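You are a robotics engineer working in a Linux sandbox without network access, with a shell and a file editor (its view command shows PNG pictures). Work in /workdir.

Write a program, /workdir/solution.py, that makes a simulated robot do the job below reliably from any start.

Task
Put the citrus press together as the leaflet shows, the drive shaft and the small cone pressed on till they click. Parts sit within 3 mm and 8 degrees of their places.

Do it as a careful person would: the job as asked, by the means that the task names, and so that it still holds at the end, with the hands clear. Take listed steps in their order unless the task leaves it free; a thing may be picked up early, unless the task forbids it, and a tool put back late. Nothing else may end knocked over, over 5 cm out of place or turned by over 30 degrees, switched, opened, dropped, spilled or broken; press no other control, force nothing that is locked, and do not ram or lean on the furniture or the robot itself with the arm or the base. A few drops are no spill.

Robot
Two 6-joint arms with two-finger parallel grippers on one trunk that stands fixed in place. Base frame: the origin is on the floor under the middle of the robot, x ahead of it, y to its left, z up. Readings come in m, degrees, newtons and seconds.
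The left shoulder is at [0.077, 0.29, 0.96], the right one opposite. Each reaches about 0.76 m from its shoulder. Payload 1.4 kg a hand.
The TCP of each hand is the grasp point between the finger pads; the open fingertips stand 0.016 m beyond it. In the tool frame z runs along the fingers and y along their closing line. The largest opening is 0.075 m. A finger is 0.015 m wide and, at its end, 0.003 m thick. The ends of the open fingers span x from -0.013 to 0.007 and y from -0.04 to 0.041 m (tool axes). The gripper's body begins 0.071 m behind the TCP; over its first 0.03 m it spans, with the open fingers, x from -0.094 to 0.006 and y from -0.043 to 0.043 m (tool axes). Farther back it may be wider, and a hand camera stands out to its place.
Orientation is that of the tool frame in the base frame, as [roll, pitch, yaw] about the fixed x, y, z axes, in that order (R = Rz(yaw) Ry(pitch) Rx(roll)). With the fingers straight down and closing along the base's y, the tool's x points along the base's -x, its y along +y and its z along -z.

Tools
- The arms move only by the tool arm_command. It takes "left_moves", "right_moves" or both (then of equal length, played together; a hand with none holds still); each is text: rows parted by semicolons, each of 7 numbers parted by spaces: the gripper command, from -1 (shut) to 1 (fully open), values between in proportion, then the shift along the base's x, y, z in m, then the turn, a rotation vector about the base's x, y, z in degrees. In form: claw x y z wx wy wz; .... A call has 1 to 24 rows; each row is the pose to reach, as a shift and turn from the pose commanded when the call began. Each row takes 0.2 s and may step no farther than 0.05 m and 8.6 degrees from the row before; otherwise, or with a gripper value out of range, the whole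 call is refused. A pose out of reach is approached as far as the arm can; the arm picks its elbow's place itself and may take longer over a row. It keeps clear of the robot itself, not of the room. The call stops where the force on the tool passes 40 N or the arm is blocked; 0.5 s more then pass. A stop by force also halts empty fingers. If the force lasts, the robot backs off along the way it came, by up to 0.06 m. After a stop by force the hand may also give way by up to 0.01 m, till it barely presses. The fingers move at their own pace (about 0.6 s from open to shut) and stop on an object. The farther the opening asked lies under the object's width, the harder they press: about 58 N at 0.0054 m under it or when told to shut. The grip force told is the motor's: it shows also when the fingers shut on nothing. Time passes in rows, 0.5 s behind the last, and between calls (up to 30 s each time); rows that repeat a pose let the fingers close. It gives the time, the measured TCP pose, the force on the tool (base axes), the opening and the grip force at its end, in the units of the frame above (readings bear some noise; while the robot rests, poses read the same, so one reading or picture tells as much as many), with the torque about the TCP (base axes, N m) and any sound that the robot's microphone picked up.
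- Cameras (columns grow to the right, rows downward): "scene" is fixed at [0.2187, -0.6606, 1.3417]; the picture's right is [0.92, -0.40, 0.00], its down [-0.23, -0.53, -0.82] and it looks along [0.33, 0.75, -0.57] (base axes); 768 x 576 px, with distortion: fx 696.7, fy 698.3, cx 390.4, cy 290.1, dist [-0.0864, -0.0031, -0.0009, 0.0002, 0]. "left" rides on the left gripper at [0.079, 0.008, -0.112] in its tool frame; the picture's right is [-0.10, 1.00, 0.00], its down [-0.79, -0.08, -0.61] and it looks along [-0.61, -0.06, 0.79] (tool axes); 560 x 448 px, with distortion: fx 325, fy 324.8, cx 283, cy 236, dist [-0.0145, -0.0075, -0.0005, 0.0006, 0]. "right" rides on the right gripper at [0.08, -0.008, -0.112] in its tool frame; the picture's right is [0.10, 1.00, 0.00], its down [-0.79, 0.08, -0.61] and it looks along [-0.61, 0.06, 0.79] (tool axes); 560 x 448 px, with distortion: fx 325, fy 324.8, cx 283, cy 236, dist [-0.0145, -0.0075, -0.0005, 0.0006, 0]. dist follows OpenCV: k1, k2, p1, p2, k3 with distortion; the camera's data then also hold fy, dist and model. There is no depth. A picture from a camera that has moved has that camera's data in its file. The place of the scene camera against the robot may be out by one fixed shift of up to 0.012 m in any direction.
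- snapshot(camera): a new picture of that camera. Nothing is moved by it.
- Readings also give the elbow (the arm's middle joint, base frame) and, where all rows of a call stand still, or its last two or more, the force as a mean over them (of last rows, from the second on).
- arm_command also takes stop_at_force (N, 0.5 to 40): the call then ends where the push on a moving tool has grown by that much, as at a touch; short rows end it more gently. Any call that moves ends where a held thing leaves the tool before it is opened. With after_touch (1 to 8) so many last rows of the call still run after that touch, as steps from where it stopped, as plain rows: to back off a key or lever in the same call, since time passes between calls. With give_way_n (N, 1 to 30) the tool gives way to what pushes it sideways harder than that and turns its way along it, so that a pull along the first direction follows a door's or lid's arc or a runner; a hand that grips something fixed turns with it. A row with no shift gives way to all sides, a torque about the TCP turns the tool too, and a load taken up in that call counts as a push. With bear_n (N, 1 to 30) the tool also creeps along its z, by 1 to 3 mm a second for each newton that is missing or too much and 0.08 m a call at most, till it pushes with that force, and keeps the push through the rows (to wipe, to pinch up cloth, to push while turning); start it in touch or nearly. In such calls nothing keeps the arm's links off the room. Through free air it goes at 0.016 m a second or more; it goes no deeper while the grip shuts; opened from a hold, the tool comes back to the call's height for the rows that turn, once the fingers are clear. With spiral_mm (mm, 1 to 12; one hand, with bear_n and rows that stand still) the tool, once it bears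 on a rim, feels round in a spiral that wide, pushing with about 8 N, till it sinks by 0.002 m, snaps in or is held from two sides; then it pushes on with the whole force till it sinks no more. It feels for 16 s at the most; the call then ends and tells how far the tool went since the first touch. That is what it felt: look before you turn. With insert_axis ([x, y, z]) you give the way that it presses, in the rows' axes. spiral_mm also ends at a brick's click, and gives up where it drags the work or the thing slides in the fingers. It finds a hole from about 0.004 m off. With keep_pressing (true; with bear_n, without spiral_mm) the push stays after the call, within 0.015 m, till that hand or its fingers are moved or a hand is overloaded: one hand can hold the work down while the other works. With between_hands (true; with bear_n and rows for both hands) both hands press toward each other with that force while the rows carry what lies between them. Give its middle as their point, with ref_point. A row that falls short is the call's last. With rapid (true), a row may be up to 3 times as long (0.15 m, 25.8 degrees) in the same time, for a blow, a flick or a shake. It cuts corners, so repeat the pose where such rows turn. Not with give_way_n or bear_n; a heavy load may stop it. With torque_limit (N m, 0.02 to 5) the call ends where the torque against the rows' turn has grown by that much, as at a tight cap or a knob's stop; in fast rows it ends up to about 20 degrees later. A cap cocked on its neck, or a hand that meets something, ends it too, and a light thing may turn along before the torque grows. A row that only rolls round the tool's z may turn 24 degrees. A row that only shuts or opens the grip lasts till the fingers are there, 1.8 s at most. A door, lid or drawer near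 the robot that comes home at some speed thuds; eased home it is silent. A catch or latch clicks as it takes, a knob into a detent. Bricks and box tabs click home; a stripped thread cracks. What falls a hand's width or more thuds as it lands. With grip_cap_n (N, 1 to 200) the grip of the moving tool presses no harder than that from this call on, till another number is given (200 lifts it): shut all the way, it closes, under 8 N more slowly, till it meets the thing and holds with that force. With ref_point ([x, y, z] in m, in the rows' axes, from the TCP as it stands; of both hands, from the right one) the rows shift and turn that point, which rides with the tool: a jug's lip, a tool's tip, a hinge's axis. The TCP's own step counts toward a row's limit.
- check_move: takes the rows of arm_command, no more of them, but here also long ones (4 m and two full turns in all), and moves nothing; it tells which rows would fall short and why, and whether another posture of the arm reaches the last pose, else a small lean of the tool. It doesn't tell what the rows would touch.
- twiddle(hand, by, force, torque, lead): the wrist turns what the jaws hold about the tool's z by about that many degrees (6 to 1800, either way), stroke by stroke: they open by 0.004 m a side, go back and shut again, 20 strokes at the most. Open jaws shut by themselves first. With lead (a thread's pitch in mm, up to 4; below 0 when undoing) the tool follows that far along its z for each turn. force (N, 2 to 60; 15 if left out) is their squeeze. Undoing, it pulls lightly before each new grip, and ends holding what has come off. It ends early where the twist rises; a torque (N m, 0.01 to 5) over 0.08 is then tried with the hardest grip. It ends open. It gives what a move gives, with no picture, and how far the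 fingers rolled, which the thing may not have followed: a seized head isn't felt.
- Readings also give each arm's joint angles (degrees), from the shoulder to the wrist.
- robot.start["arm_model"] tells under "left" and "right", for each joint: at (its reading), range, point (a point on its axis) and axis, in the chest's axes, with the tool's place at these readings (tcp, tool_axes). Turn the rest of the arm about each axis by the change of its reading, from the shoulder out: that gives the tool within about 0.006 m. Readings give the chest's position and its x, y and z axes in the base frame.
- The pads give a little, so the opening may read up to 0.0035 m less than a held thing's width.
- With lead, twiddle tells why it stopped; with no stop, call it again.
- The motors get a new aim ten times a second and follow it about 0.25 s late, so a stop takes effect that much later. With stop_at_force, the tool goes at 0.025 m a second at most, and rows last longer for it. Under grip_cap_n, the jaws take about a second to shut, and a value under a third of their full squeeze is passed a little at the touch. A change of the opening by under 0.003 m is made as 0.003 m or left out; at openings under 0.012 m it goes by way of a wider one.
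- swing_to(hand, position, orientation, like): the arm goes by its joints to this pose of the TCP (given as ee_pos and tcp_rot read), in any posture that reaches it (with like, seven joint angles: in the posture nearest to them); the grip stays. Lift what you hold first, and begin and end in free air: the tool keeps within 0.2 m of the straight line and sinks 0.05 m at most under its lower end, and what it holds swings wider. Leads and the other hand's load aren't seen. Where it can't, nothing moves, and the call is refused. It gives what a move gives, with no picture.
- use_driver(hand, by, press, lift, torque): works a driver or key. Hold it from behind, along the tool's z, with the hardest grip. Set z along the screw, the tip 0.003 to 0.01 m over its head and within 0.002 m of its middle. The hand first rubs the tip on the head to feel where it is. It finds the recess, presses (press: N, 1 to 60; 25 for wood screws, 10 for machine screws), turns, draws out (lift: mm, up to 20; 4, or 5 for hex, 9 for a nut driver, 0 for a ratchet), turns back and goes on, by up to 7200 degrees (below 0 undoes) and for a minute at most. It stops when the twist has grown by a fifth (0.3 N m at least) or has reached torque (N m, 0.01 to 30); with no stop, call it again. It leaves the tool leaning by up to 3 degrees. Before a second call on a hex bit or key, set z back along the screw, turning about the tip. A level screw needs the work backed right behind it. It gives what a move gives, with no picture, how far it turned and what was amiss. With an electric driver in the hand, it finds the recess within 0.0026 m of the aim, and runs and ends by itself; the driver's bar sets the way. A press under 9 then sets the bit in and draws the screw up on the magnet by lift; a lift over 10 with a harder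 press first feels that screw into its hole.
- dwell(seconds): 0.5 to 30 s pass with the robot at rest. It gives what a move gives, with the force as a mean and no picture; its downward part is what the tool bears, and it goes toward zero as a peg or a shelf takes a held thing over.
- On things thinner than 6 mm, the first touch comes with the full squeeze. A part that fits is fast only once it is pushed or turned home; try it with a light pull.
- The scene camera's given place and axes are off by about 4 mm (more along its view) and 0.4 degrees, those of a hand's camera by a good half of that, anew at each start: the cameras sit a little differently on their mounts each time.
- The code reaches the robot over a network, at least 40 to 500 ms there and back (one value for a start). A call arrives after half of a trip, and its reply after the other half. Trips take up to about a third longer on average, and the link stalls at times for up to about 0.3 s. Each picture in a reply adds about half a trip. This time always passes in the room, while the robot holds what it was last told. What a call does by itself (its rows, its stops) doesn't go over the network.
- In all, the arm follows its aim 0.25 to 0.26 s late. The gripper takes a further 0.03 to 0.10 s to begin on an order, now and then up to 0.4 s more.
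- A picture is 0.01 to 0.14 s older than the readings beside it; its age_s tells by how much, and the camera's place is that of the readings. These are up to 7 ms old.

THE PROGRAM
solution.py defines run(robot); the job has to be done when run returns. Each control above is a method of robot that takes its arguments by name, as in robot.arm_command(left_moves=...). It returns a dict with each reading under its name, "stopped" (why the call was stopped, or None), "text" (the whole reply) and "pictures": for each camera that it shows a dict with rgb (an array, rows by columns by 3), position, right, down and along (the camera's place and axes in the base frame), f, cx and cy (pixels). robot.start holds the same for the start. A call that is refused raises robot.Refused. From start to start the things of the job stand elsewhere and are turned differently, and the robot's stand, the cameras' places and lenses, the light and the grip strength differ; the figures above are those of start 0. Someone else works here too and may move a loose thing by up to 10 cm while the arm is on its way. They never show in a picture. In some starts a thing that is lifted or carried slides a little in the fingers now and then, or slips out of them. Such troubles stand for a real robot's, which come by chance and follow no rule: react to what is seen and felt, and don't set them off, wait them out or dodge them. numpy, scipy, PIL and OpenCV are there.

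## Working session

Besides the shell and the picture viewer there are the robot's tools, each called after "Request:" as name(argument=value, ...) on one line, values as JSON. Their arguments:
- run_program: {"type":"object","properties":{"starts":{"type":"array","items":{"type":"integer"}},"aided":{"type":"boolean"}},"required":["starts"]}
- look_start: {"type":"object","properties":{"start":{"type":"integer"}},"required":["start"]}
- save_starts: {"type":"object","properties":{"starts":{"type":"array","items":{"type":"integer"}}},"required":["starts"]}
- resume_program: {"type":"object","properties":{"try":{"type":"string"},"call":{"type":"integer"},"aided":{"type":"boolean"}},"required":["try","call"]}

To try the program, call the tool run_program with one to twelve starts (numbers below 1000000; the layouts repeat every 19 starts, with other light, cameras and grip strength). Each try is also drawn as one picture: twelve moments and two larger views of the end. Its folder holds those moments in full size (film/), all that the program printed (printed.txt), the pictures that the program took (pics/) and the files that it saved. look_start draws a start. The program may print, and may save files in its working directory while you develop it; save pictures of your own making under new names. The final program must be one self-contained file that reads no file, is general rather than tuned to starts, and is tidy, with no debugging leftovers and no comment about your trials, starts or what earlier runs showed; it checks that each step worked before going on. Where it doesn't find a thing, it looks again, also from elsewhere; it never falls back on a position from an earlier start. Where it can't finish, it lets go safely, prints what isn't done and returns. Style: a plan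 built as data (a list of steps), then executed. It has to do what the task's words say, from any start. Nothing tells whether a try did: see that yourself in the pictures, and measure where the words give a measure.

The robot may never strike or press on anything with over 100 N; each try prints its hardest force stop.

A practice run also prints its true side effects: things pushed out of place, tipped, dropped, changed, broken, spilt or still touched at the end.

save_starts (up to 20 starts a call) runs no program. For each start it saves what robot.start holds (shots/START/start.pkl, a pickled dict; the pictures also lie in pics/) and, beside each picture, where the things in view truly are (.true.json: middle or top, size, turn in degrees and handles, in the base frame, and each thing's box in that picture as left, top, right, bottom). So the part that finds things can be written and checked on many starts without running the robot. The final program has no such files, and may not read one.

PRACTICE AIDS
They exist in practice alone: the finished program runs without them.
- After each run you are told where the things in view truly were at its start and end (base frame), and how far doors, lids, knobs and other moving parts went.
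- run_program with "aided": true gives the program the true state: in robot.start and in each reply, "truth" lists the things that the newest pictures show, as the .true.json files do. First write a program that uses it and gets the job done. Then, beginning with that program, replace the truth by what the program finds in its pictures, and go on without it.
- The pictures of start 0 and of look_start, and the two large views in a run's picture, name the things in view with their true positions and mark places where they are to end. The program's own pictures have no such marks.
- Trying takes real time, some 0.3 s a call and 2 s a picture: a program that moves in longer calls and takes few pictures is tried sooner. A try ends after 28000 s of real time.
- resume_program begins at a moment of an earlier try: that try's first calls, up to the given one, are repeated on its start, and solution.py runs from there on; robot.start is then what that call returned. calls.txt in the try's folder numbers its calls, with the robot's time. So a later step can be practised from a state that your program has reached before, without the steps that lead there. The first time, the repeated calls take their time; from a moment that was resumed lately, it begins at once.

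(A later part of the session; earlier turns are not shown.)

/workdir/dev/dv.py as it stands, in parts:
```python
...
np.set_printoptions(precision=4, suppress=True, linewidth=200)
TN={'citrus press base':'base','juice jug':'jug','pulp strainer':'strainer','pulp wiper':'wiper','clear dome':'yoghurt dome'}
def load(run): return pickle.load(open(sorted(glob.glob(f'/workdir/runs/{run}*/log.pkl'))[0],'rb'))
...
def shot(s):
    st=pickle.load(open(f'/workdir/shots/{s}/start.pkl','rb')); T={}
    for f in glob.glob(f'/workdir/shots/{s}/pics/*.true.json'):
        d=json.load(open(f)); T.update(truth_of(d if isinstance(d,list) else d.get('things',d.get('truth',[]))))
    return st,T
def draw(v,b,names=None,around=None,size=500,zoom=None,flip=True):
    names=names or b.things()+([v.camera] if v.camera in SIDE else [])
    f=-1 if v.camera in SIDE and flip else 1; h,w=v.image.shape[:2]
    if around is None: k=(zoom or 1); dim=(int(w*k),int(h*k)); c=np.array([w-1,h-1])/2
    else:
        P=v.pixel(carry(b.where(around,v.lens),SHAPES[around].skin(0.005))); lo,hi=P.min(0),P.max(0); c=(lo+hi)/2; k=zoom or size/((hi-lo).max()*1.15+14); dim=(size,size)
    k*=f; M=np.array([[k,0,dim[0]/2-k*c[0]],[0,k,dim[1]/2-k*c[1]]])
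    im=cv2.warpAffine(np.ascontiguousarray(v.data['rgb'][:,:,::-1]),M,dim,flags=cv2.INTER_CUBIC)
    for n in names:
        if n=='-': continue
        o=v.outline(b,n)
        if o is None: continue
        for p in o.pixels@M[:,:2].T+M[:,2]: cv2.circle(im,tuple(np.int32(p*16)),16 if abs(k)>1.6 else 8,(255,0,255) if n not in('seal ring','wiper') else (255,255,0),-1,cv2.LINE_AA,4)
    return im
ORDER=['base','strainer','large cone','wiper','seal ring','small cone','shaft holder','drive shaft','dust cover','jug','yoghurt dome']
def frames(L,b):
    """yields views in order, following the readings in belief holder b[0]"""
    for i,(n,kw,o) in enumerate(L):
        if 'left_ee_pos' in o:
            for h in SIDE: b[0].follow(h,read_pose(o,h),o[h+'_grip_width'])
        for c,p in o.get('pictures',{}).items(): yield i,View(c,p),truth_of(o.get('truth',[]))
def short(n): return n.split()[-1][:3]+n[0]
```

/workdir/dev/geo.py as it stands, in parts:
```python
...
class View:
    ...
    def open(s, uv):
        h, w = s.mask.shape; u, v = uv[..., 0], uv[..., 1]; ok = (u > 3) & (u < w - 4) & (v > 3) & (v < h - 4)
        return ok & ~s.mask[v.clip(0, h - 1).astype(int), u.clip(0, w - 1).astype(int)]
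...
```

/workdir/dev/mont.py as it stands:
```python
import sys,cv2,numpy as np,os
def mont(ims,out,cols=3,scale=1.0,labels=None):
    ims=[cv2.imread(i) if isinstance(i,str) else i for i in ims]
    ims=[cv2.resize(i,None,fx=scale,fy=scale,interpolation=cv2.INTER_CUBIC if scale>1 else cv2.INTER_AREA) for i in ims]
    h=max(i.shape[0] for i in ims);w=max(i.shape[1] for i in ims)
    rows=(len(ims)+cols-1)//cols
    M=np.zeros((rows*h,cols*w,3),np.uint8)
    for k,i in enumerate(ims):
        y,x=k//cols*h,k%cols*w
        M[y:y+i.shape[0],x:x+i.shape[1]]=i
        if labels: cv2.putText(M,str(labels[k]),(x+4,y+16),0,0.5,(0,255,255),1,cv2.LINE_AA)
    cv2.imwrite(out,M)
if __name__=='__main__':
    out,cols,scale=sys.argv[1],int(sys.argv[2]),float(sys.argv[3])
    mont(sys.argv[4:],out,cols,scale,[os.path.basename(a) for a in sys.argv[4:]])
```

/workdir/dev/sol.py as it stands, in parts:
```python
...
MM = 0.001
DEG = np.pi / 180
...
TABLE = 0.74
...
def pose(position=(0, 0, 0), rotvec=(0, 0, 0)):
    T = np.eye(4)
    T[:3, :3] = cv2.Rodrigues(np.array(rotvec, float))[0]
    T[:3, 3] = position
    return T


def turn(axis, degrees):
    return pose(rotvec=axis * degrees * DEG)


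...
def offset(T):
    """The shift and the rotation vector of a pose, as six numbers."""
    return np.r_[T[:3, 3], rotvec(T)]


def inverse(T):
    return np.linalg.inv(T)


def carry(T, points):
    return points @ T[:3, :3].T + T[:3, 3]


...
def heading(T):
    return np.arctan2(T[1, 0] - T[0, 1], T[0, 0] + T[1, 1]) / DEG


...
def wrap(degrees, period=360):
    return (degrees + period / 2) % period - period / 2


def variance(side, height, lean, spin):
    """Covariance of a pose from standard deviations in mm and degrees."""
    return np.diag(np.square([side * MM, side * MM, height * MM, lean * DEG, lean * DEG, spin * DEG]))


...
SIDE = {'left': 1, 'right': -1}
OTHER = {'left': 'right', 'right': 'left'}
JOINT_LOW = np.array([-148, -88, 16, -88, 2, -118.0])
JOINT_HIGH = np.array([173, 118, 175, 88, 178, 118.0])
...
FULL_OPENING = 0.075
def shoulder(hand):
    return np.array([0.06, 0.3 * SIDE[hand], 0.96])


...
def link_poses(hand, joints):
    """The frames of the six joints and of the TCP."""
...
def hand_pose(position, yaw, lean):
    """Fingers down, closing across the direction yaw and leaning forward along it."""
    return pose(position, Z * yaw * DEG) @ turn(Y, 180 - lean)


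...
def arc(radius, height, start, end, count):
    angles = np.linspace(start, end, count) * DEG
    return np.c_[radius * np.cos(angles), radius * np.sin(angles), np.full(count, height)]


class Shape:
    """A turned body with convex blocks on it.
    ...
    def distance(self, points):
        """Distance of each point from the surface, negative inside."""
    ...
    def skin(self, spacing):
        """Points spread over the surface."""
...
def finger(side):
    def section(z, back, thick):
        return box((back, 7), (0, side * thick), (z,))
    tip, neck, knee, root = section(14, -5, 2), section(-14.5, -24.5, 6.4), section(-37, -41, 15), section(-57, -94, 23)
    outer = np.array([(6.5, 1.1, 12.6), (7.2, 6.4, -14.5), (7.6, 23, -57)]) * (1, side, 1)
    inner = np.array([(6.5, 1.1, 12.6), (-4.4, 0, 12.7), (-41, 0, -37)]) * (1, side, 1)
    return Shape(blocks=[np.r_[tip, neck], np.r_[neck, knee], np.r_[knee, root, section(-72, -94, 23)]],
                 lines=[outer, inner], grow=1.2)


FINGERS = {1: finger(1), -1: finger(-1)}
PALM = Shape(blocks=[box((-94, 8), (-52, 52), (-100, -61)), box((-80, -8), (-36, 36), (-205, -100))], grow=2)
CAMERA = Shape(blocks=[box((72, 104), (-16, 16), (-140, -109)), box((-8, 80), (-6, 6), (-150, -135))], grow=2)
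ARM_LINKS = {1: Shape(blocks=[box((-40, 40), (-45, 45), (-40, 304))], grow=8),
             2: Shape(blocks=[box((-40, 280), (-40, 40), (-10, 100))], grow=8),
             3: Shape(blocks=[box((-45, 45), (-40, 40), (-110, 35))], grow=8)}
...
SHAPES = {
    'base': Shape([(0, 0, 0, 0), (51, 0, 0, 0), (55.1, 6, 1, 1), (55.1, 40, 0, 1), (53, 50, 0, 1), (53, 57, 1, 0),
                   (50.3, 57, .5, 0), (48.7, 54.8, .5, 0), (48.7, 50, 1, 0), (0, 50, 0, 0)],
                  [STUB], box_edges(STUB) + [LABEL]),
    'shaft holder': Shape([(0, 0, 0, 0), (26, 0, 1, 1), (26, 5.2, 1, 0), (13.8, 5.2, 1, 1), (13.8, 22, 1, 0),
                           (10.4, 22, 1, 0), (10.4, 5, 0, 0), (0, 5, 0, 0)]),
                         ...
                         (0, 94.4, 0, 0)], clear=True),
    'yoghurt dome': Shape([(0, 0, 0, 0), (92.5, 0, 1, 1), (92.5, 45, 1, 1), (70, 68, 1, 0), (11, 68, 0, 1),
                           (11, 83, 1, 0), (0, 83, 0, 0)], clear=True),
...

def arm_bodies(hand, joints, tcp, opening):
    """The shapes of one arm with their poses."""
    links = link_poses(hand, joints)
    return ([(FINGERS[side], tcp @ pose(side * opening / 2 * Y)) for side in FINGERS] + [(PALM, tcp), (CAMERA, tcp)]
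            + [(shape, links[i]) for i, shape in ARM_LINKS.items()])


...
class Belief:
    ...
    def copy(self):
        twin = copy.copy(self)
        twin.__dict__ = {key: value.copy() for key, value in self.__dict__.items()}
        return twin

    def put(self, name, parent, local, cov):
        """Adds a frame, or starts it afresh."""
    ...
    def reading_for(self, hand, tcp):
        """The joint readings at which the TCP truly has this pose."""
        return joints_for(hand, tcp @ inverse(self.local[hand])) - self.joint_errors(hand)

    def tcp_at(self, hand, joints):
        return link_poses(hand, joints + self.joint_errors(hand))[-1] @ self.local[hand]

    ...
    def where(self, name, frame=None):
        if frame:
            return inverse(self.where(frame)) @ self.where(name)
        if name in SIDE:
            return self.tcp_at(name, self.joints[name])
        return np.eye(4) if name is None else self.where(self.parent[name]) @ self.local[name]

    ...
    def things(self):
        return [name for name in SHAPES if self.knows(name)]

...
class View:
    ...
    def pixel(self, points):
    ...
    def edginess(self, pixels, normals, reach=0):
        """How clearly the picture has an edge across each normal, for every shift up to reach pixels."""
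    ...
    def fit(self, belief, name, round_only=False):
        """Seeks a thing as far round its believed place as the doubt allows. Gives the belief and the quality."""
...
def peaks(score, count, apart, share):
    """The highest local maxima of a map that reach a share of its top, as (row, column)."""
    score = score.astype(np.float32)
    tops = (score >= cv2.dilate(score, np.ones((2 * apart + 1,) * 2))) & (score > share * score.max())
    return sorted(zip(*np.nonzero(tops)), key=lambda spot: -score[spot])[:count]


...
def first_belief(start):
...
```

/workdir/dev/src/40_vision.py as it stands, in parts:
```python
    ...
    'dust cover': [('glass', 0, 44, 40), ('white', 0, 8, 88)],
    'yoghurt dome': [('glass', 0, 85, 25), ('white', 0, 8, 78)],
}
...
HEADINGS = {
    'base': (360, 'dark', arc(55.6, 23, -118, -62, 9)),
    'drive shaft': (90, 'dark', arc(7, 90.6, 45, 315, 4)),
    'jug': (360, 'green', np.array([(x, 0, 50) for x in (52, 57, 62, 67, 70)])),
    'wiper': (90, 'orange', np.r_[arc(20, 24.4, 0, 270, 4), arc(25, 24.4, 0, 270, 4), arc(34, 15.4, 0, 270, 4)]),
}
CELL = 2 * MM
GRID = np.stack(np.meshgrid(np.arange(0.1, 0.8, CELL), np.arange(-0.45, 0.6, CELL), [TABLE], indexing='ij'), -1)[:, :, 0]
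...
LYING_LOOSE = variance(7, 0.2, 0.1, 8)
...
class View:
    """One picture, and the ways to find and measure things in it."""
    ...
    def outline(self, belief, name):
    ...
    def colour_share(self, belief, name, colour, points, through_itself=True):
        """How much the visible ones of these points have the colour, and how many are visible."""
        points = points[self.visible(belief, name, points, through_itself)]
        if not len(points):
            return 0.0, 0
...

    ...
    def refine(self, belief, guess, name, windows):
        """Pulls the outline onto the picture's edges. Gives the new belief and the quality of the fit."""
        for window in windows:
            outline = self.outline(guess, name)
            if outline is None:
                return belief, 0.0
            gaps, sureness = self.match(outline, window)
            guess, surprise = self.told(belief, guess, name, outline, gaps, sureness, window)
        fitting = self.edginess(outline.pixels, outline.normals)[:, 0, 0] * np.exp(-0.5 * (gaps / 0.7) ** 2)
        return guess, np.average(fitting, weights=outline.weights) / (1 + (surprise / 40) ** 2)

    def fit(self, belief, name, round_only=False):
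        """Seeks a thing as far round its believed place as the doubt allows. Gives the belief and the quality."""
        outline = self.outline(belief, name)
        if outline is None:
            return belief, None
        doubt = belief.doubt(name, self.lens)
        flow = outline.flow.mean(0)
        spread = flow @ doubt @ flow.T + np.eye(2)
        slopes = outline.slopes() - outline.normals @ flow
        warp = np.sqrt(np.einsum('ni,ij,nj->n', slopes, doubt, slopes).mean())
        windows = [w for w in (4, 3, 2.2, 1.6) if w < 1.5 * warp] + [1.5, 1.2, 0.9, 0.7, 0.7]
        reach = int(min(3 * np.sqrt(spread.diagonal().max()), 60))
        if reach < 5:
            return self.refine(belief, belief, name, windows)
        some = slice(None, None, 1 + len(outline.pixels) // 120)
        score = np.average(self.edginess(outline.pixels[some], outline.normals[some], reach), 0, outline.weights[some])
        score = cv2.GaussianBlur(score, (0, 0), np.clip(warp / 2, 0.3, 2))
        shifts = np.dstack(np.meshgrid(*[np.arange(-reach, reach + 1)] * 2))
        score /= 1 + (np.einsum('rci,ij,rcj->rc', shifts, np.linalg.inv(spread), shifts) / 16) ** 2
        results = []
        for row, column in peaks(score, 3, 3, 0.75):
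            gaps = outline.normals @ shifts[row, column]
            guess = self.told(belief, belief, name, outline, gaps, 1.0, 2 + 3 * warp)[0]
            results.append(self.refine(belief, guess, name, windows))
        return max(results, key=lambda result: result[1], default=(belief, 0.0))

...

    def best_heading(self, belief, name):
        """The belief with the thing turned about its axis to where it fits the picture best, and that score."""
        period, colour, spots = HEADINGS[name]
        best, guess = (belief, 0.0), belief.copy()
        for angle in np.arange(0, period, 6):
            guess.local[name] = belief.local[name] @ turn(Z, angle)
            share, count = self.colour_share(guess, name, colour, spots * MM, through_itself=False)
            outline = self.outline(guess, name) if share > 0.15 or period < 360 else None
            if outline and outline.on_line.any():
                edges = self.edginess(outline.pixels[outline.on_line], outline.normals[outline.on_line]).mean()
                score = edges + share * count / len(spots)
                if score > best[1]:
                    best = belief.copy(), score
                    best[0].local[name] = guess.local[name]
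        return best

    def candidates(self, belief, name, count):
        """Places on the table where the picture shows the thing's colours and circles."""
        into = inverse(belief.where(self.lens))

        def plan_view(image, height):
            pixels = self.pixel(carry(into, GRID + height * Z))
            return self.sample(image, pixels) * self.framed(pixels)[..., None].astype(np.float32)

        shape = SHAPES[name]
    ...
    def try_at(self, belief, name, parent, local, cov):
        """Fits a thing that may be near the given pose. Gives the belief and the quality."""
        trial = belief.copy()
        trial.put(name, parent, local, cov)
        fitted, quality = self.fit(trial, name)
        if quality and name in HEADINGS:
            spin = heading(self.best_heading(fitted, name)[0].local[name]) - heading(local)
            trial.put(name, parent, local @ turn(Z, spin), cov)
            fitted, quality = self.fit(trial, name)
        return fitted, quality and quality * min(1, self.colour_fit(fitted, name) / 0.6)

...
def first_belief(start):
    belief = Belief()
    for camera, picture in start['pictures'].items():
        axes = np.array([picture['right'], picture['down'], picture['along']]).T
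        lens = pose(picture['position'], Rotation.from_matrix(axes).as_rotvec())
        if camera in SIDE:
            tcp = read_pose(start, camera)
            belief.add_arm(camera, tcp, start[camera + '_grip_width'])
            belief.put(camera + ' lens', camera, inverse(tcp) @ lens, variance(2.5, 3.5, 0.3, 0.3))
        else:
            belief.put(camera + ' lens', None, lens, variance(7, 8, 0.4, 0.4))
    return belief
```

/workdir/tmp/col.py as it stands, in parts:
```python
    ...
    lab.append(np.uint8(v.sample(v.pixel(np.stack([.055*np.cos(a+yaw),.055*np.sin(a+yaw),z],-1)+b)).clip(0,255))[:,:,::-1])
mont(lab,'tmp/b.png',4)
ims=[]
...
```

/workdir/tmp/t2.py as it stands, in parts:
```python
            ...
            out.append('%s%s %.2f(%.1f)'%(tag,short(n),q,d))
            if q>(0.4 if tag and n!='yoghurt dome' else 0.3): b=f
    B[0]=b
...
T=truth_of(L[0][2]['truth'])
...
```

```bash
cd /workdir; python - <<'E'
import re
s=open('dev/src/20_shapes.py').read()
a=s.index("    tip, neck, knee, root"); b=s.index("    return Shape(blocks=[np.r_[tip")
s=s[:a]+'''    tip, neck, knee, root = section(15.5, -5.5, 2.8), section(-11.4, -28, 7.5), section(-30, -46, 15), section(-57, -94, 26)
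    outer = np.array([(6.5, 2.9, 14.6), (6.5, 7.5, -11.4), (7, 25.9, -57)]) * (1, side, 1)
    inner = np.array([(6.8, 0.4, 16.6), (-5.7, -0.3, 14.6), (-38.2, 1.2, -22)]) * (1, side, 1)
'''+s[b:]
s=s.replace("section(-72, -94, 23)","section(-72, -94, 26)")
open('dev/src/20_shapes.py','w').write(s)
s=open('dev/src/40_vision.py').read()
s=s.replace("variance(2.5, 3.5, 0.3, 0.3)","variance(2.2, 2.2, 0.2, 0.2)")
open('dev/src/40_vision.py','w').write(s)
E
cat dev/src/*.py > dev/sol.py; python tmp/t2.py 003 | cut -c1-250 | head -16; python tmp/t2.py 004 > /dev/null
cat > tmp/t3.py <<'E'
import sys; sys.path.insert(0,'dev')
from dv import *
V=pickle.load(open('tmp/V004.pkl','rb'))+pickle.load(open('tmp/V003.pkl','rb'))
ims=[]
for k,(c,p,b) in enumerate(V):
    v=View(c,p); o=v.outline(b,'base')
    if c!='scene' and o and len(o.pixels)>200: ims.append(draw(v,b,['base'],around='base',size=450))
print(len(ims)); ims=ims[-4:]+ims[8:14:3]
for c,p,b in V[-15:-12:2]:
    b=b.copy(); T=shot(2)[1]; b.put('yoghurt dome',None,pose([*(T['yoghurt dome']['centre'][:2]+b.where('base')[:2,3]-T['base']['centre'][:2]),TABLE]),LYING_LOOSE); ims.append(draw(View(c,p),b,['yoghurt dome'],around='yoghurt dome',size=450))
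mont(ims,'tmp/b.png',4,1)
E
python tmp/t3.py
```

```text
0 scene 6.6s *basb 0.74(0.0) *strs 0.70(0.0) *conl 0.72(0.0) *wipw 0.55(0.0) *rins 0.74(0.0) *cons 0.62(0.0) *hols 0.71(0.0) *shad 0.65(0.0) *covd 0.22(0.0) *jugj 0.43(0.0) *domy 0.26(0.0)
0 right 2.0s fing 0.82 basb 0.54(19.9) strs 0.65(3.1) conl 0.73(1.8) wipw 0.53(0.4) rins 0.75(0.2) cons 0.63(0.5) hols 0.67(0.3) shad 0.57(0.1) *covd 0.59(0.0) jugj 0.44(0.5) *domy 0.32(0.0)
0 left 0.7s fing 0.79 basb 0.55(22.8) strs 0.60(3.4) conl 0.53(5.0) wipw 0.53(0.7) rins 0.72(0.2) cons 0.59(0.2) hols 0.68(0.3) shad 0.46(0.3) covd 0.45(0.4) jugj 0.36(0.3) domy 0.24(0.3)
2 scene 0.4s basb 0.75(0.1) strs 0.69(0.1) conl 0.74(0.2) wipw 0.55(0.1) rins 0.76(0.1) cons 0.69(0.1) hols 0.73(0.2) shad 0.64(0.1) covd 0.40(0.1) jugj 0.43(0.1) domy 0.09(0.4)
9 right 0.4s fing 0.81 basb 0.88(3.5) conl 0.74(2.2) wipw 0.64(0.6) rins 0.70(0.1) cons 0.69(0.4) covd 0.52(0.2) jugj 0.27(0.1)
14 right 0.4s fing 0.87 basb 0.78(0.4) strs 0.68(1.9) conl 0.75(1.3) wipw 0.65(0.1) rins 0.81(0.2) covd 0.53(0.1)
19 right 0.3s fing 0.88 basb 0.90(5.2) conl 0.65(2.5) wipw 0.52(0.4) rins 0.73(0.1) cons 0.71(0.2) hols 0.69(0.4) shad 0.71(0.3) covd 0.53(0.2)
24 right 0.5s fing 0.82 basb 0.78(6.4) strs 0.75(0.5) wipw 0.65(0.6) rins 0.85(0.1) covd 0.46(0.3) jugj 0.40(0.2) domy 0.44(0.8)
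29 right 0.2s fing 0.81 basb 0.78(6.0) strs 0.72(1.0) rins 0.69(0.3) covd 0.45(0.2) jugj 0.35(0.2)
34 right 0.3s fing 0.77 basb 0.76(4.2) strs 0.66(0.9) covd 0.42(0.2) domy 0.11(0.4)
39 right 0.3s fing 0.90 basb 0.74(7.6) wipw 0.61(1.3) rins 0.70(0.4) jugj 0.57(0.3)
43 right 0.2s fing 0.88 strs 0.80(2.5) jugj 0.38(2.1) domy 0.10(0.7)
46 right 0.1s fing 0.86 jugj 0.44(4.0) domy 0.13(1.2)
49 right 0.3s fing 0.81 basb 0.90(0.8) strs 0.75(1.6) jugj 0.44(0.6) domy 0.09(0.3)
50 scene 0.3s conl 0.61(0.2) wipw 0.55(0.0) cons 0.75(0.0) hols 0.76(0.1) shad 0.67(0.0) jugj 0.44(0.1) domy 0.09(0.2)
left [ 0.5522  0.4205 -0.8952 -0.5092  0.0483 -2.1533  0.21  ] [ 2.7534 -0.6264 -3.2322  0.9721  0.6551 -1.1388] [  80.5734   11.1261 -113.7686]
23
```

View /workdir/tmp/b.png

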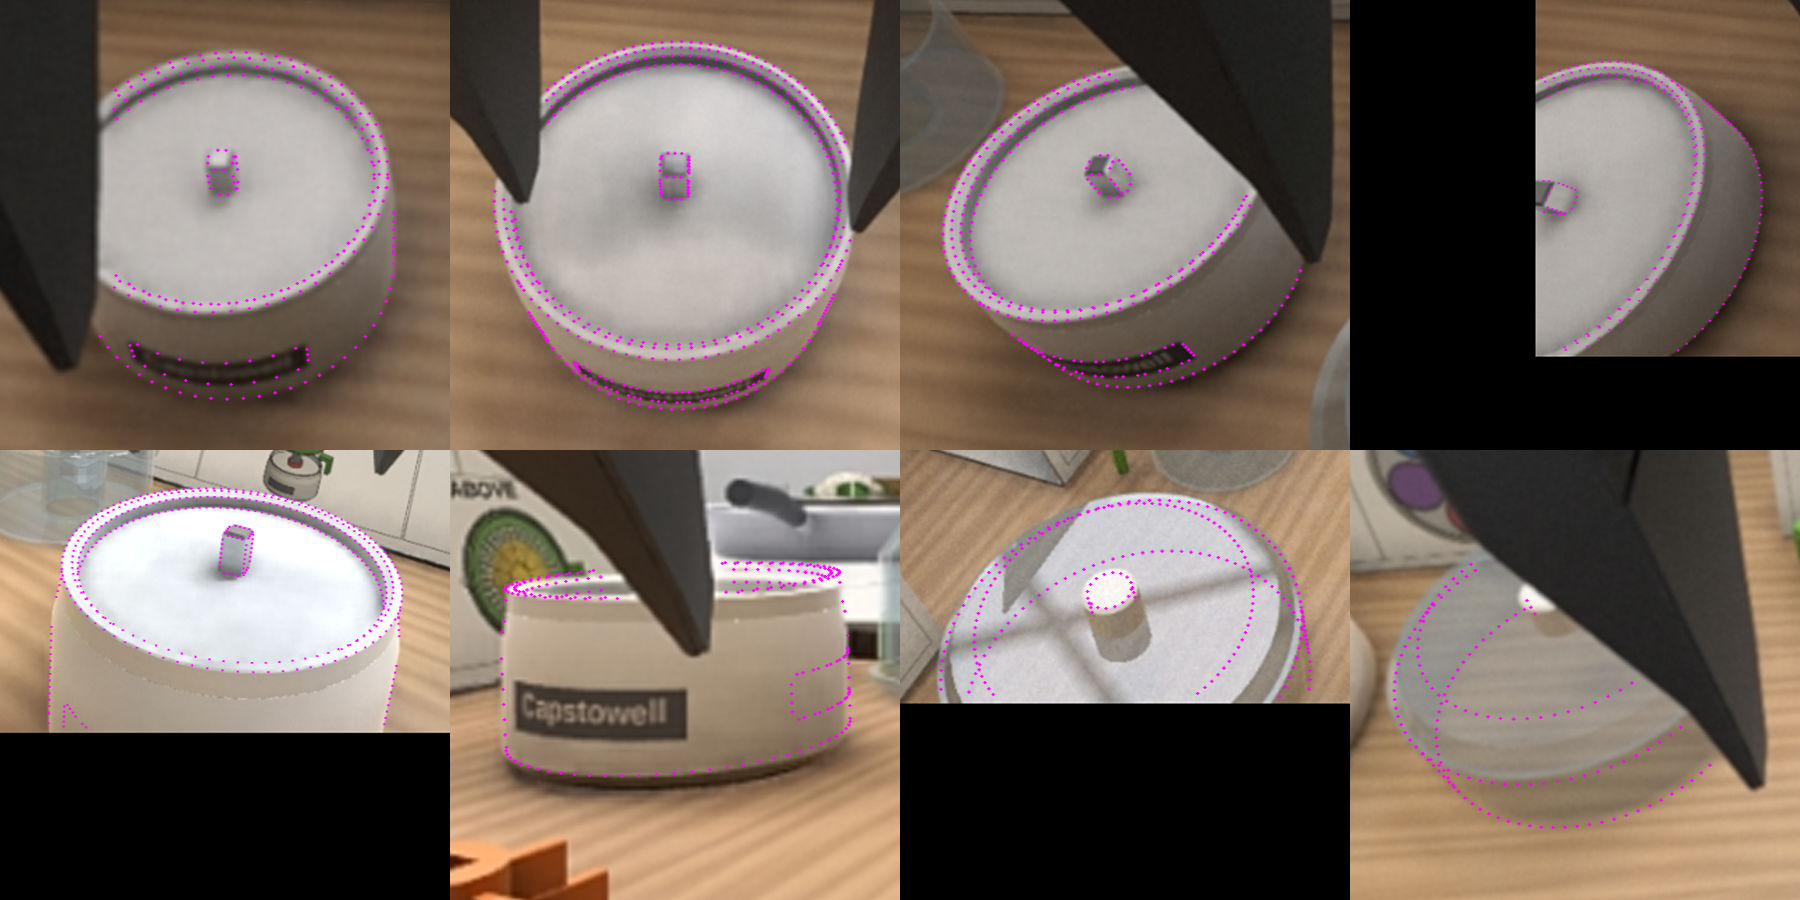

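```bash
cd /workdir; cat > tmp/t7.py <<'E'
import sys; sys.path.insert(0,'dev')
from dv import *
import sol
S=[]
for s in (0,1,2,3,4,6,7,8,9,10,11,13,14,16,17,18):
    st,T=shot(s)
    if 'yoghurt dome' not in T: continue
    b=first_belief(st); v=View('scene',st['pictures']['scene'])
    for n in ('base','strainer','large cone','seal ring','small cone','yoghurt dome'):
        if n in T:
            b.put(n,None,pose([*T[n]['centre'][:2],TABLE],Z*T[n]['yaw']*DEG),variance(.4,.1,.1,2))
            if n!='yoghurt dome':
                f,q=v.fit(b,n)
                if q and q>.5: b=f
    S.append((v,b))
print(T['yoghurt dome'])
R=np.arange(60,96,1.0); H=np.arange(0,76,1.5); sc=np.zeros((len(H),len(R)))
for v,b in S:
    Tm=b.where('yoghurt dome',v.lens)
    for i,z in enumerate(H):
        for j,r in enumerate(R):
            p=arc(r,z,0,354,60)*MM; uv=v.pixel(carry(Tm,p)); t=v.pixel(carry(Tm,p+1e-3*np.cross(Z,p)))-uv; n=t[:,::-1]*(-1,1)/np.linalg.norm(t,axis=1)[:,None]
            sc[i,j]+=v.edginess(uv,n).mean()/len(S)
print([(R[j],H[i],round(sc[i,j],2)) for i,j in peaks(sc,8,1,0.4)])
R=np.arange(7,16,.5); H=np.arange(50,90,1.); sc=np.zeros((len(H),len(R)))
for v,b in S:
    Tm=b.where('yoghurt dome',v.lens)
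    for i,z in enumerate(H):
        for j,r in enumerate(R):
            p=arc(r,z,0,345,24)*MM; uv=v.pixel(carry(Tm,p)); t=v.pixel(carry(Tm,p+1e-3*np.cross(Z,p)))-uv; n=t[:,::-1]*(-1,1)/np.linalg.norm(t,axis=1)[:,None]
            sc[i,j]+=v.edginess(uv,n).mean()/len(S)
print([(R[j],H[i],round(sc[i,j],2)) for i,j in peaks(sc,8,1,0.4)])
E
python tmp/t7.py
```

```text
{'name': 'clear dome', 'centre': [0.435, 0.255, 0.782], 'size': [0.185, 0.185, 0.084], 'yaw': -90.0, 'tilt': 0, 'foot_top_z': [0.74, 0.824], 'box': [356, 152, 526, 286]}
[(np.float64(93.0), np.float64(49.5), np.float64(0.55)), (np.float64(82.0), np.float64(63.0), np.float64(0.52)), (np.float64(89.0), np.float64(55.5), np.float64(0.47)), (np.float64(95.0), np.float64(21.0), np.float64(0.27)), (np.float64(91.0), np.float64(0.0), np.float64(0.26)), (np.float64(95.0), np.float64(13.5), np.float64(0.25)), (np.float64(94.0), np.float64(4.5), np.float64(0.25)), (np.float64(95.0), np.float64(10.5), np.float64(0.25))]
[(np.float64(12.5), np.float64(84.0), np.float64(0.79)), (np.float64(15.0), np.float64(64.0), np.float64(0.4))]
```

```bash
cd /workdir; python - <<'E'
s=open('dev/src/20_shapes.py').read()
a=s.index("    'yoghurt dome': Shape"); b=s.index("}\n\n\ndef arm_bodies")
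s=s[:a]+'''    'yoghurt dome': Shape([(0, 0, 0, 0), (92.5, 0, .5, .5), (92.5, 49.5, 1, 0), (82, 63, 1, 0), (12.5, 63, 0, 1),
                           (12.5, 84, 1, 0), (0, 84, 0, 0)], clear=True),
'''+s[b:]
open('dev/src/20_shapes.py','w').write(s)
s=open('dev/src/40_vision.py').read()
s=s.replace("('white', 0, 8, 78)]","('white', 0, 9, 80)]")
s=s.replace('''CELL = 2 * MM''','''# How much of its outline a thing usually shows where it is.
SHARPNESS = {'base': .7, 'strainer': .68, 'large cone': .7, 'seal ring': .74, 'small cone': .66, 'wiper': .54,
             'shaft holder': .68, 'drive shaft': .6, 'dust cover': .48, 'jug': .42, 'yoghurt dome': .42,
             'left': .8, 'right': .8}
TRACKED, FOUND = 0.6, 0.75
HEADING_STEP = 5
CELL = 2 * MM''')
s=s.replace("        return guess, np.average(fitting, weights=outline.weights) / (1 + (surprise / 40) ** 2)",
"        share = fitting @ outline.weights / (outline.weights.sum() + 2)\n        return guess, share / SHARPNESS[name] / (1 + (surprise / 40) ** 2)")
s=s.replace("def fit(self, belief, name, round_only=False)","def fit(self, belief, name)")
a=s.index("    def best_heading"); b=s.index("    def candidates")
s=s[:a]+'''    def heading_votes(self, belief, name):
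        """For each heading of the thing in the room, how much the picture speaks for or against it."""
        period, colour, spots = HEADINGS[name]
        guess, votes = belief.copy(), []
        for angle in np.arange(0, period, HEADING_STEP) - heading(belief.where(name)):
            guess.local[name] = belief.local[name] @ turn(Z, angle)
            outline = self.outline(guess, name)
            lines = outline.on_line if outline else np.zeros(0, bool)
            share, count = self.colour_share(guess, name, colour, spots * MM, through_itself=False)
            edges = (self.edginess(outline.pixels[lines], outline.normals[lines]) - 0.3).sum() if lines.any() else 0
            votes.append(edges + (share - 0.4) * count / len(spots) * lines.sum() / 2)
        return np.array(votes)

'''+s[b:]
s=s.replace('''            spin = heading(self.best_heading(fitted, name)[0].local[name]) - heading(local)
''','''            spin = self.heading_votes(fitted, name).argmax() * HEADING_STEP - heading(trial.where(name))
''')
open('dev/src/40_vision.py','w').write(s)
E
cd dev/src; cat > 50_plan.py <<'E'
# ---------------------------------------------------------------- the plan

@dataclass(frozen=True)
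class Step:
    """One part of the leaflet. Lengths are in mm, heights over the part's own foot."""
    part: str
    seat: float             # height of its foot over the base's foot
    width: float            # where the fingers take it
    tip: float              # how high the fingertips are then
    gates: tuple            # heights over the seat at which it has to find its way onto or into something
    period: int = 0         # turn after which it fits again, if its heading matters
    sides: tuple = tuple(range(0, 360, 12))     # headings from which the fingers can take it
    squeeze: float = 200    # N
    push: float = 6         # N
    clicks: bool = False


PLAN = [
    Step('drive shaft', seat=50, width=18, tip=30, gates=(14,), period=90, push=30, clicks=True),
    Step('seal ring', seat=50, width=30, tip=3, gates=(91, 66.3), squeeze=12),
    Step('jug', seat=50, width=37.2, tip=28, gates=(91, 10.5), period=360),
    Step('strainer', seat=94.6, width=26.4, tip=6.5, gates=(46, 21.7, 7)),
    Step('wiper', seat=101.3, width=24, tip=19, gates=(25,), period=90, sides=(45, 135, 225, 315)),
    Step('small cone', seat=128.3, width=42, tip=5, gates=(13,), period=90, push=30, clicks=True),
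    Step('large cone', seat=131.1, width=58, tip=3, gates=(35,)),
    Step('dust cover', seat=108.5, width=22, tip=81, gates=(72, 10)),
]

LEANS = (0, 8, 15, 22, 29, 36, 43, 50, 57)
SPARE_OPENING = 15 * MM
HOVER = 14 * MM
FAR = 40 * MM
SKINS = {shape: shape.skin(spacing * MM) for shapes, spacing in (
    (FINGERS.values(), 5), ([PALM, CAMERA], 12), (ARM_LINKS.values(), 30), (SHAPES.values(), 8)) for shape in shapes}
MARGINS = {PALM: 4 * MM, CAMERA: 4 * MM, **dict.fromkeys(ARM_LINKS.values(), 10 * MM)}


def raised(T, height):
    return pose(height * Z) @ T


def grasp_pose(step, yaw, lean):
    """The TCP in the part's frame, with the fingertips on its axis."""
    return hand_pose(step.tip * MM * Z, yaw, lean) @ pose(-np.array([1 + min(lean / 7, 4), 0, 15.5]) * MM)


def open_width(step):
    return min(step.width * MM + SPARE_OPENING, FULL_OPENING)


class Space:
    """The free space for one arm, and ways through it."""

    def __init__(self, belief, bounds, hand):
        self.belief, self.bounds, self.hand = belief, bounds, hand
        held = [name for name in belief.things() if belief.parent[name] == hand]
        self.load = [(SHAPES[name], belief.local[name]) for name in held]
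        self.obstacles = [(shape, inverse(T), 25 * MM * (owner in SIDE))
                          for owner, shape, T in belief.bodies() if owner != hand and owner not in held]

    def gaps(self, points):
        """Distance of each point from the nearest obstacle, up to FAR."""
        x, y, z = points.T
        wall, right, left = self.bounds
        floor = TABLE + np.clip(1.2 * (np.maximum(right - y, y - left) - 20 * MM), 0, 0.12)
        leaflet = np.maximum(wall + 0.25 * (z - TABLE) - x, z - 1.06)
        stand = np.maximum(x - 0.15, z - 0.9)
        best = np.minimum.reduce([z - floor, leaflet, stand, np.full(len(z), FAR)])
        for shape, into, margin in self.obstacles:
            local = carry(into, points)
            near = ((local - shape.middle) ** 2).sum(1) < (shape.size + FAR + margin) ** 2
            if near.any():
                best[near] = np.minimum(best[near], shape.distance(local[near]) - margin)
        return best

    def slack(self, joints, opening):
        """How far the arm and its load stay from everything at these readings, beyond their margins."""
        tcp = self.belief.tcp_at(self.hand, joints)
        bodies = [body for body in arm_bodies(self.hand, joints, tcp, opening) if body[0] is not ARM_LINKS[1]]
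        bodies += [(shape, tcp @ local) for shape, local in self.load]
        points = np.vstack([carry(T, SKINS[shape]) for shape, T in bodies])
        margins = np.concatenate([np.full(len(SKINS[shape]), MARGINS.get(shape, 0)) for shape, _ in bodies])
        hand_points = sum(len(SKINS[shape]) for shape, _ in bodies[:4])
        from_shoulder = np.linalg.norm(points[:hand_points, :2] - shoulder(self.hand)[:2], axis=1).min() - 0.07
        return min((self.gaps(points) - margins).min(), from_shoulder)

    def nearest_joints(self, tcp):
        return self.belief.reading_for(self.hand, tcp).clip(JOINT_LOW + 3, JOINT_HIGH - 3)

    def route(self, goal, opening):
        """Joint readings that lead to the goal's readings over everything in the way, and the way's least slack."""
        start = self.belief.joints[self.hand]
        ends = [self.belief.tcp_at(self.hand, joints) for joints in (start, goal)]
        wanted = min(20 * MM, self.slack(start, opening) - MM, self.slack(goal, opening) - MM)
        top = max(T[2, 3] for T in ends)
        middle = (start + goal) / 2
        ready = np.array([middle[0], 5, 90, 70, 90, middle[5]])
        ways = [[start, goal]]
        for vias in ([], [ready]):
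            for rise in (0, 0.025, 0.05, 0.09, 0.14, 0.2):
                up, over = (self.nearest_joints(raised(T, top + rise - T[2, 3])) for T in ends)
                ways.append([start, up, *vias, over, goal])
        best = None
        for way in ways:
            least = np.inf
            for joints in (q for a, b in zip(way, way[1:]) for q in self.between(a, b, 15 * MM, 6)):
                least = min(least, self.slack(joints, opening))
                if best and least <= best[1]:
                    break
            else:
                best = way, least
                if least >= wanted:
                    break
        return best

    def between(self, start, goal, stride, twist):
        """Joint readings from start to goal, so close that the TCP steps no farther than stride and twist."""
        path = [link_poses(self.hand, q)[-1] for q in np.linspace(start, goal, 7)]
        steps = np.array([offset(inverse(a) @ b) for a, b in zip(path, path[1:])]).reshape(-1, 2, 3)
        count = 6 * (np.linalg.norm(steps, axis=2) / (stride, twist * DEG)).max()
        return np.linspace(start, goal, int(count) + 2)[1:]


class Stances:
    """What it costs one hand to stand in each way at a part in a given place, up to a given height over it."""

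    def __init__(self, belief, bounds, hand, step, place, rise):
        self.hand, self.step, self.place, self.rise = hand, step, place, rise
        belief = belief.copy()
        belief.put(step.part, None, place, LYING_LOOSE)
        belief.joints.pop(OTHER[hand])
        self.belief, self.space, self.known = belief, Space(belief, bounds, hand), {}

    def postures(self, yaw, lean):
        tcp = self.place @ grasp_pose(self.step, yaw, lean)
        return [self.belief.reading_for(self.hand, raised(tcp, height)) for height in (0, self.rise / 2, self.rise)]

    def strain(self, yaw, lean):
        postures = self.postures(yaw, lean)
        room = min(map(joint_room, postures))
        roll, spin = abs(postures[0][4] - 90), abs(postures[0][5])
        return np.inf if room < 2 else max(0, 14 - room) ** 2 / 50 + roll / 60 + spin / 150 + abs(lean - 22) / 50

    def tightness(self, yaw, lean):
        if (yaw, lean) not in self.known:
            slacks = [self.space.slack(joints, open_width(self.step)) for joints in self.postures(yaw, lean)]
            self.known[yaw, lean] = np.inf if min(slacks) < 0.5 * MM else np.mean([6 * MM / (s + MM) for s in slacks])
        return self.known[yaw, lean]


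@dataclass
class Transfer:
    """A way to take a part to a place: the hand, how it stands in the part's frame, and the part's turn there."""
    cost: float
    hand: str
    yaw: float
    lean: float
    spin: float


def best_transfer(belief, bounds, step, start, goal, rise, period, barred=()):
    """The easiest way to take the part from start to goal, where it may be turned by multiples of period."""
    options = []
    spins = range(0, 360, period or 12)
    for hand in SIDE:
        pick = Stances(belief, bounds, hand, step, start, 50 * MM)
        put = Stances(belief, bounds, hand, step, goal, rise)
        for lean in LEANS:
            strains = {yaw: put.strain(yaw, lean) for yaw in {(yaw + spin) % 360 for yaw in step.sides for spin in spins}}
            for yaw in step.sides:
                first = pick.strain(yaw, lean) + 2 * sum(b.hand == hand and abs(wrap(b.yaw - yaw)) < 20 for b in barred)
                options += [(first + strains[(yaw + spin) % 360], hand, yaw, lean, spin, pick, put) for spin in spins]
    best = None
    for cost, hand, yaw, lean, spin, pick, put in sorted(options, key=lambda option: option[0]):
        if cost >= (best.cost if best else np.inf):
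            break
        cost += pick.tightness(yaw, lean)
        if cost < (best.cost if best else np.inf):
            cost += put.tightness((yaw + spin) % 360, lean)
            if cost < (best.cost if best else np.inf):
                best = Transfer(cost, hand, yaw, lean, spin)
    return best


E
cd /workdir; cat dev/src/*.py > dev/sol.py; cat >> dev/dv.py <<'E'
def true_belief(s):
    st,T=shot(s); b=first_belief(st)
    for n,t in T.items():
        if n in SHAPES:
            P=pose([*t['centre'][:2],TABLE+(0.005 if n=='drive shaft' else 0)],Z*t['yaw']*DEG)
            b.put(n,None,P@pose(-0.005*X) if n=='jug' else P,LYING_LOOSE)
    c=[(b.where(n)[:2,3],SHAPES[n].radius) for n in b.things() if n!='yoghurt dome']
    return b,(max(p[0]+r for p,r in c)+0.012,min(p[1]-r for p,r in c),max(p[1]+r for p,r in c))
E
cat > tmp/p1.py <<'E'
import sys; sys.path.insert(0,'dev')
from dv import *
for s in map(int,sys.argv[1:]):
    b,bounds=true_belief(s); out=[]; t0=time.time()
    for st in PLAN:
        goal=b.where('base')@pose(st.seat*MM*Z)
        t=best_transfer(b,bounds,st,b.where(st.part),goal,st.gates[0]*MM+HOVER+(15*MM if st.part=='wiper' else 0),st.period)
        out.append('%s:'%short(st.part)+('%s%d/%d>%d %.1f'%(t.hand[0],wrap(t.yaw+heading(b.where(st.part))),t.lean,wrap(t.yaw+t.spin+heading(goal)),t.cost) if t else 'NONE'))
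        b.put(st.part,'base',pose(st.seat*MM*Z),LYING_LOOSE)
    print(s,'%.0fs'%(time.time()-t0),' '.join(out),flush=True)
E
(python tmp/p1.py 0 1 2 3 4 5 6 7 8 9 > tmp/o1 & python tmp/p1.py 10 11 12 13 14 15 16 17 18 > tmp/o2; wait); cat tmp/o1 tmp/o2
```

```text
0 4s shad:r32/36>30 2.5 rins:r13/36>18 2.6 jugj:NONE strs:r29/36>18 2.6 wipw:r37/36>45 2.2 cons:r-15/36>30 2.8 conl:r25/36>18 2.4 covd:r18/50>18 3.5
1 6s shad:l-33/22>-36 1.6 rins:r71/36>24 2.8 jugj:l62/29>-84 3.1 strs:r26/29>36 2.0 wipw:l-40/22>-51 1.6 cons:l-77/22>-30 1.9 conl:l-52/22>-36 1.5 covd:l-56/36>-36 2.6
2 8s shad:r66/22>2 1.7 rins:r42/36>20 2.6 jugj:l50/36>-88 3.8 strs:r17/22>32 1.8 wipw:r30/22>47 1.5 cons:r59/22>20 1.5 conl:r52/22>32 1.7 covd:r13/22>32 2.0
3 6s shad:l-33/22>-32 1.8 rins:r47/36>28 2.5 jugj:l50/36>-80 3.9 strs:r18/22>28 1.8 wipw:r54/22>55 1.5 cons:r49/22>4 1.8 conl:r29/22>28 1.5 covd:r18/36>28 2.6
4 6s shad:l-40/22>-28 1.5 rins:r61/36>32 2.6 jugj:l50/36>-88 3.8 strs:r29/29>32 2.2 wipw:l-20/29>-43 1.5 cons:r46/29>38 1.9 conl:l-22/29>-28 2.0 covd:l-42/36>-28 2.7
5 7s shad:r85/22>-1 2.1 rins:l-71/43>-43 3.0 jugj:r98/36>-43 5.9 strs:r18/22>17 1.9 wipw:r62/22>44 1.5 cons:r92/22>17 1.8 conl:r54/22>17 1.7 covd:r6/29>17 2.2
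6 7s shad:r55/22>23 1.6 rins:l-55/36>-37 2.7 jugj:NONE strs:r21/22>23 1.9 wipw:r52/22>38 1.2 cons:r65/22>65 2.0 conl:l-69/36>-37 2.1 covd:r18/29>23 2.2
7 9s shad:r67/22>1 1.8 rins:l-149/43>-41 4.3 jugj:l50/22>-89 2.3 strs:r21/22>31 1.8 wipw:l-36/22>-44 1.1 cons:l-65/22>-59 1.7 conl:l-90/22>-41 1.9 covd:l-61/29>-41 2.2
8 9s shad:r84/22>80 2.2 rins:NONE jugj:l-46/22>-4 1.7 strs:r10/22>32 1.7 wipw:l-67/22>-43 1.5 cons:l-80/22>-76 1.9 conl:l-89/22>-52 1.8 covd:r13/22>32 2.0
9 5s shad:l-37/22>-17 2.0 rins:l-49/36>-29 2.6 jugj:l58/36>-77 3.8 strs:r29/36>31 2.6 wipw:r44/36>46 2.0 cons:l-45/29>-23 1.9 conl:l-56/29>-29 1.7 covd:l-51/43>-29 3.0
10 6s shad:r36/22>34 1.8 rins:r58/36>22 2.5 jugj:NONE strs:r30/22>22 1.9 wipw:r45/22>49 1.3 cons:r30/22>46 1.7 conl:r21/22>22 1.5 covd:r8/29>22 2.6
11 4s shad:l-31/43>-24 2.4 rins:r55/43>36 3.1 jugj:NONE strs:r19/43>24 2.8 wipw:r43/43>39 2.5 cons:r18/43>36 2.4 conl:r39/43>24 2.4 covd:r30/50>24 3.5
12 5s shad:l-20/29>-25 1.9 rins:r34/36>29 2.5 jugj:NONE strs:r38/36>29 2.6 wipw:l37/36>-40 2.6 cons:l-67/29>-31 2.4 conl:l-29/36>-31 2.2 covd:l-44/43>-31 2.9
13 10s shad:r57/22>32 1.6 rins:r48/36>32 2.8 jugj:l50/22>-88 2.3 strs:r19/22>32 1.7 wipw:l-50/15>-43 1.6 cons:l-70/22>-76 2.0 conl:l-87/22>-40 2.1 covd:r29/22>32 2.0
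14 9s shad:r62/22>78 1.9 rins:r78/43>30 3.3 jugj:l86/22>-54 2.2 strs:r33/22>42 1.8 wipw:l-44/22>-45 1.5 cons:l-57/22>-30 1.5 conl:l-88/22>-30 2.4 covd:l-54/22>-30 1.9
15 8s shad:r67/22>6 1.7 rins:r46/36>24 2.7 jugj:r86/36>-48 5.3 strs:r18/22>24 1.9 wipw:r47/22>51 1.5 cons:r15/22>30 1.6 conl:r48/15>24 2.4 covd:r6/22>24 2.1
16 6s shad:l-28/22>-18 1.6 rins:r66/36>30 2.7 jugj:l50/36>-90 3.9 strs:r30/29>42 2.4 wipw:r45/36>45 1.8 cons:l-24/29>-66 2.3 conl:l-49/29>-30 1.6 covd:l-57/36>-30 2.6
17 10s shad:r74/22>12 1.8 rins:r80/36>24 3.5 jugj:l2/22>-48 1.2 strs:r9/22>36 1.7 wipw:r47/22>45 1.3 cons:r63/22>12 1.7 conl:l-69/22>-48 1.5 covd:r18/22>36 1.9
18 9s shad:r83/22>-1 2.0 rins:l-67/36>-67 3.0 jugj:l62/29>-79 3.1 strs:r30/22>29 2.0 wipw:r49/22>44 1.2 cons:l-70/29>-43 1.8 conl:l-69/29>-43 1.8 covd:r19/22>29 1.9
```

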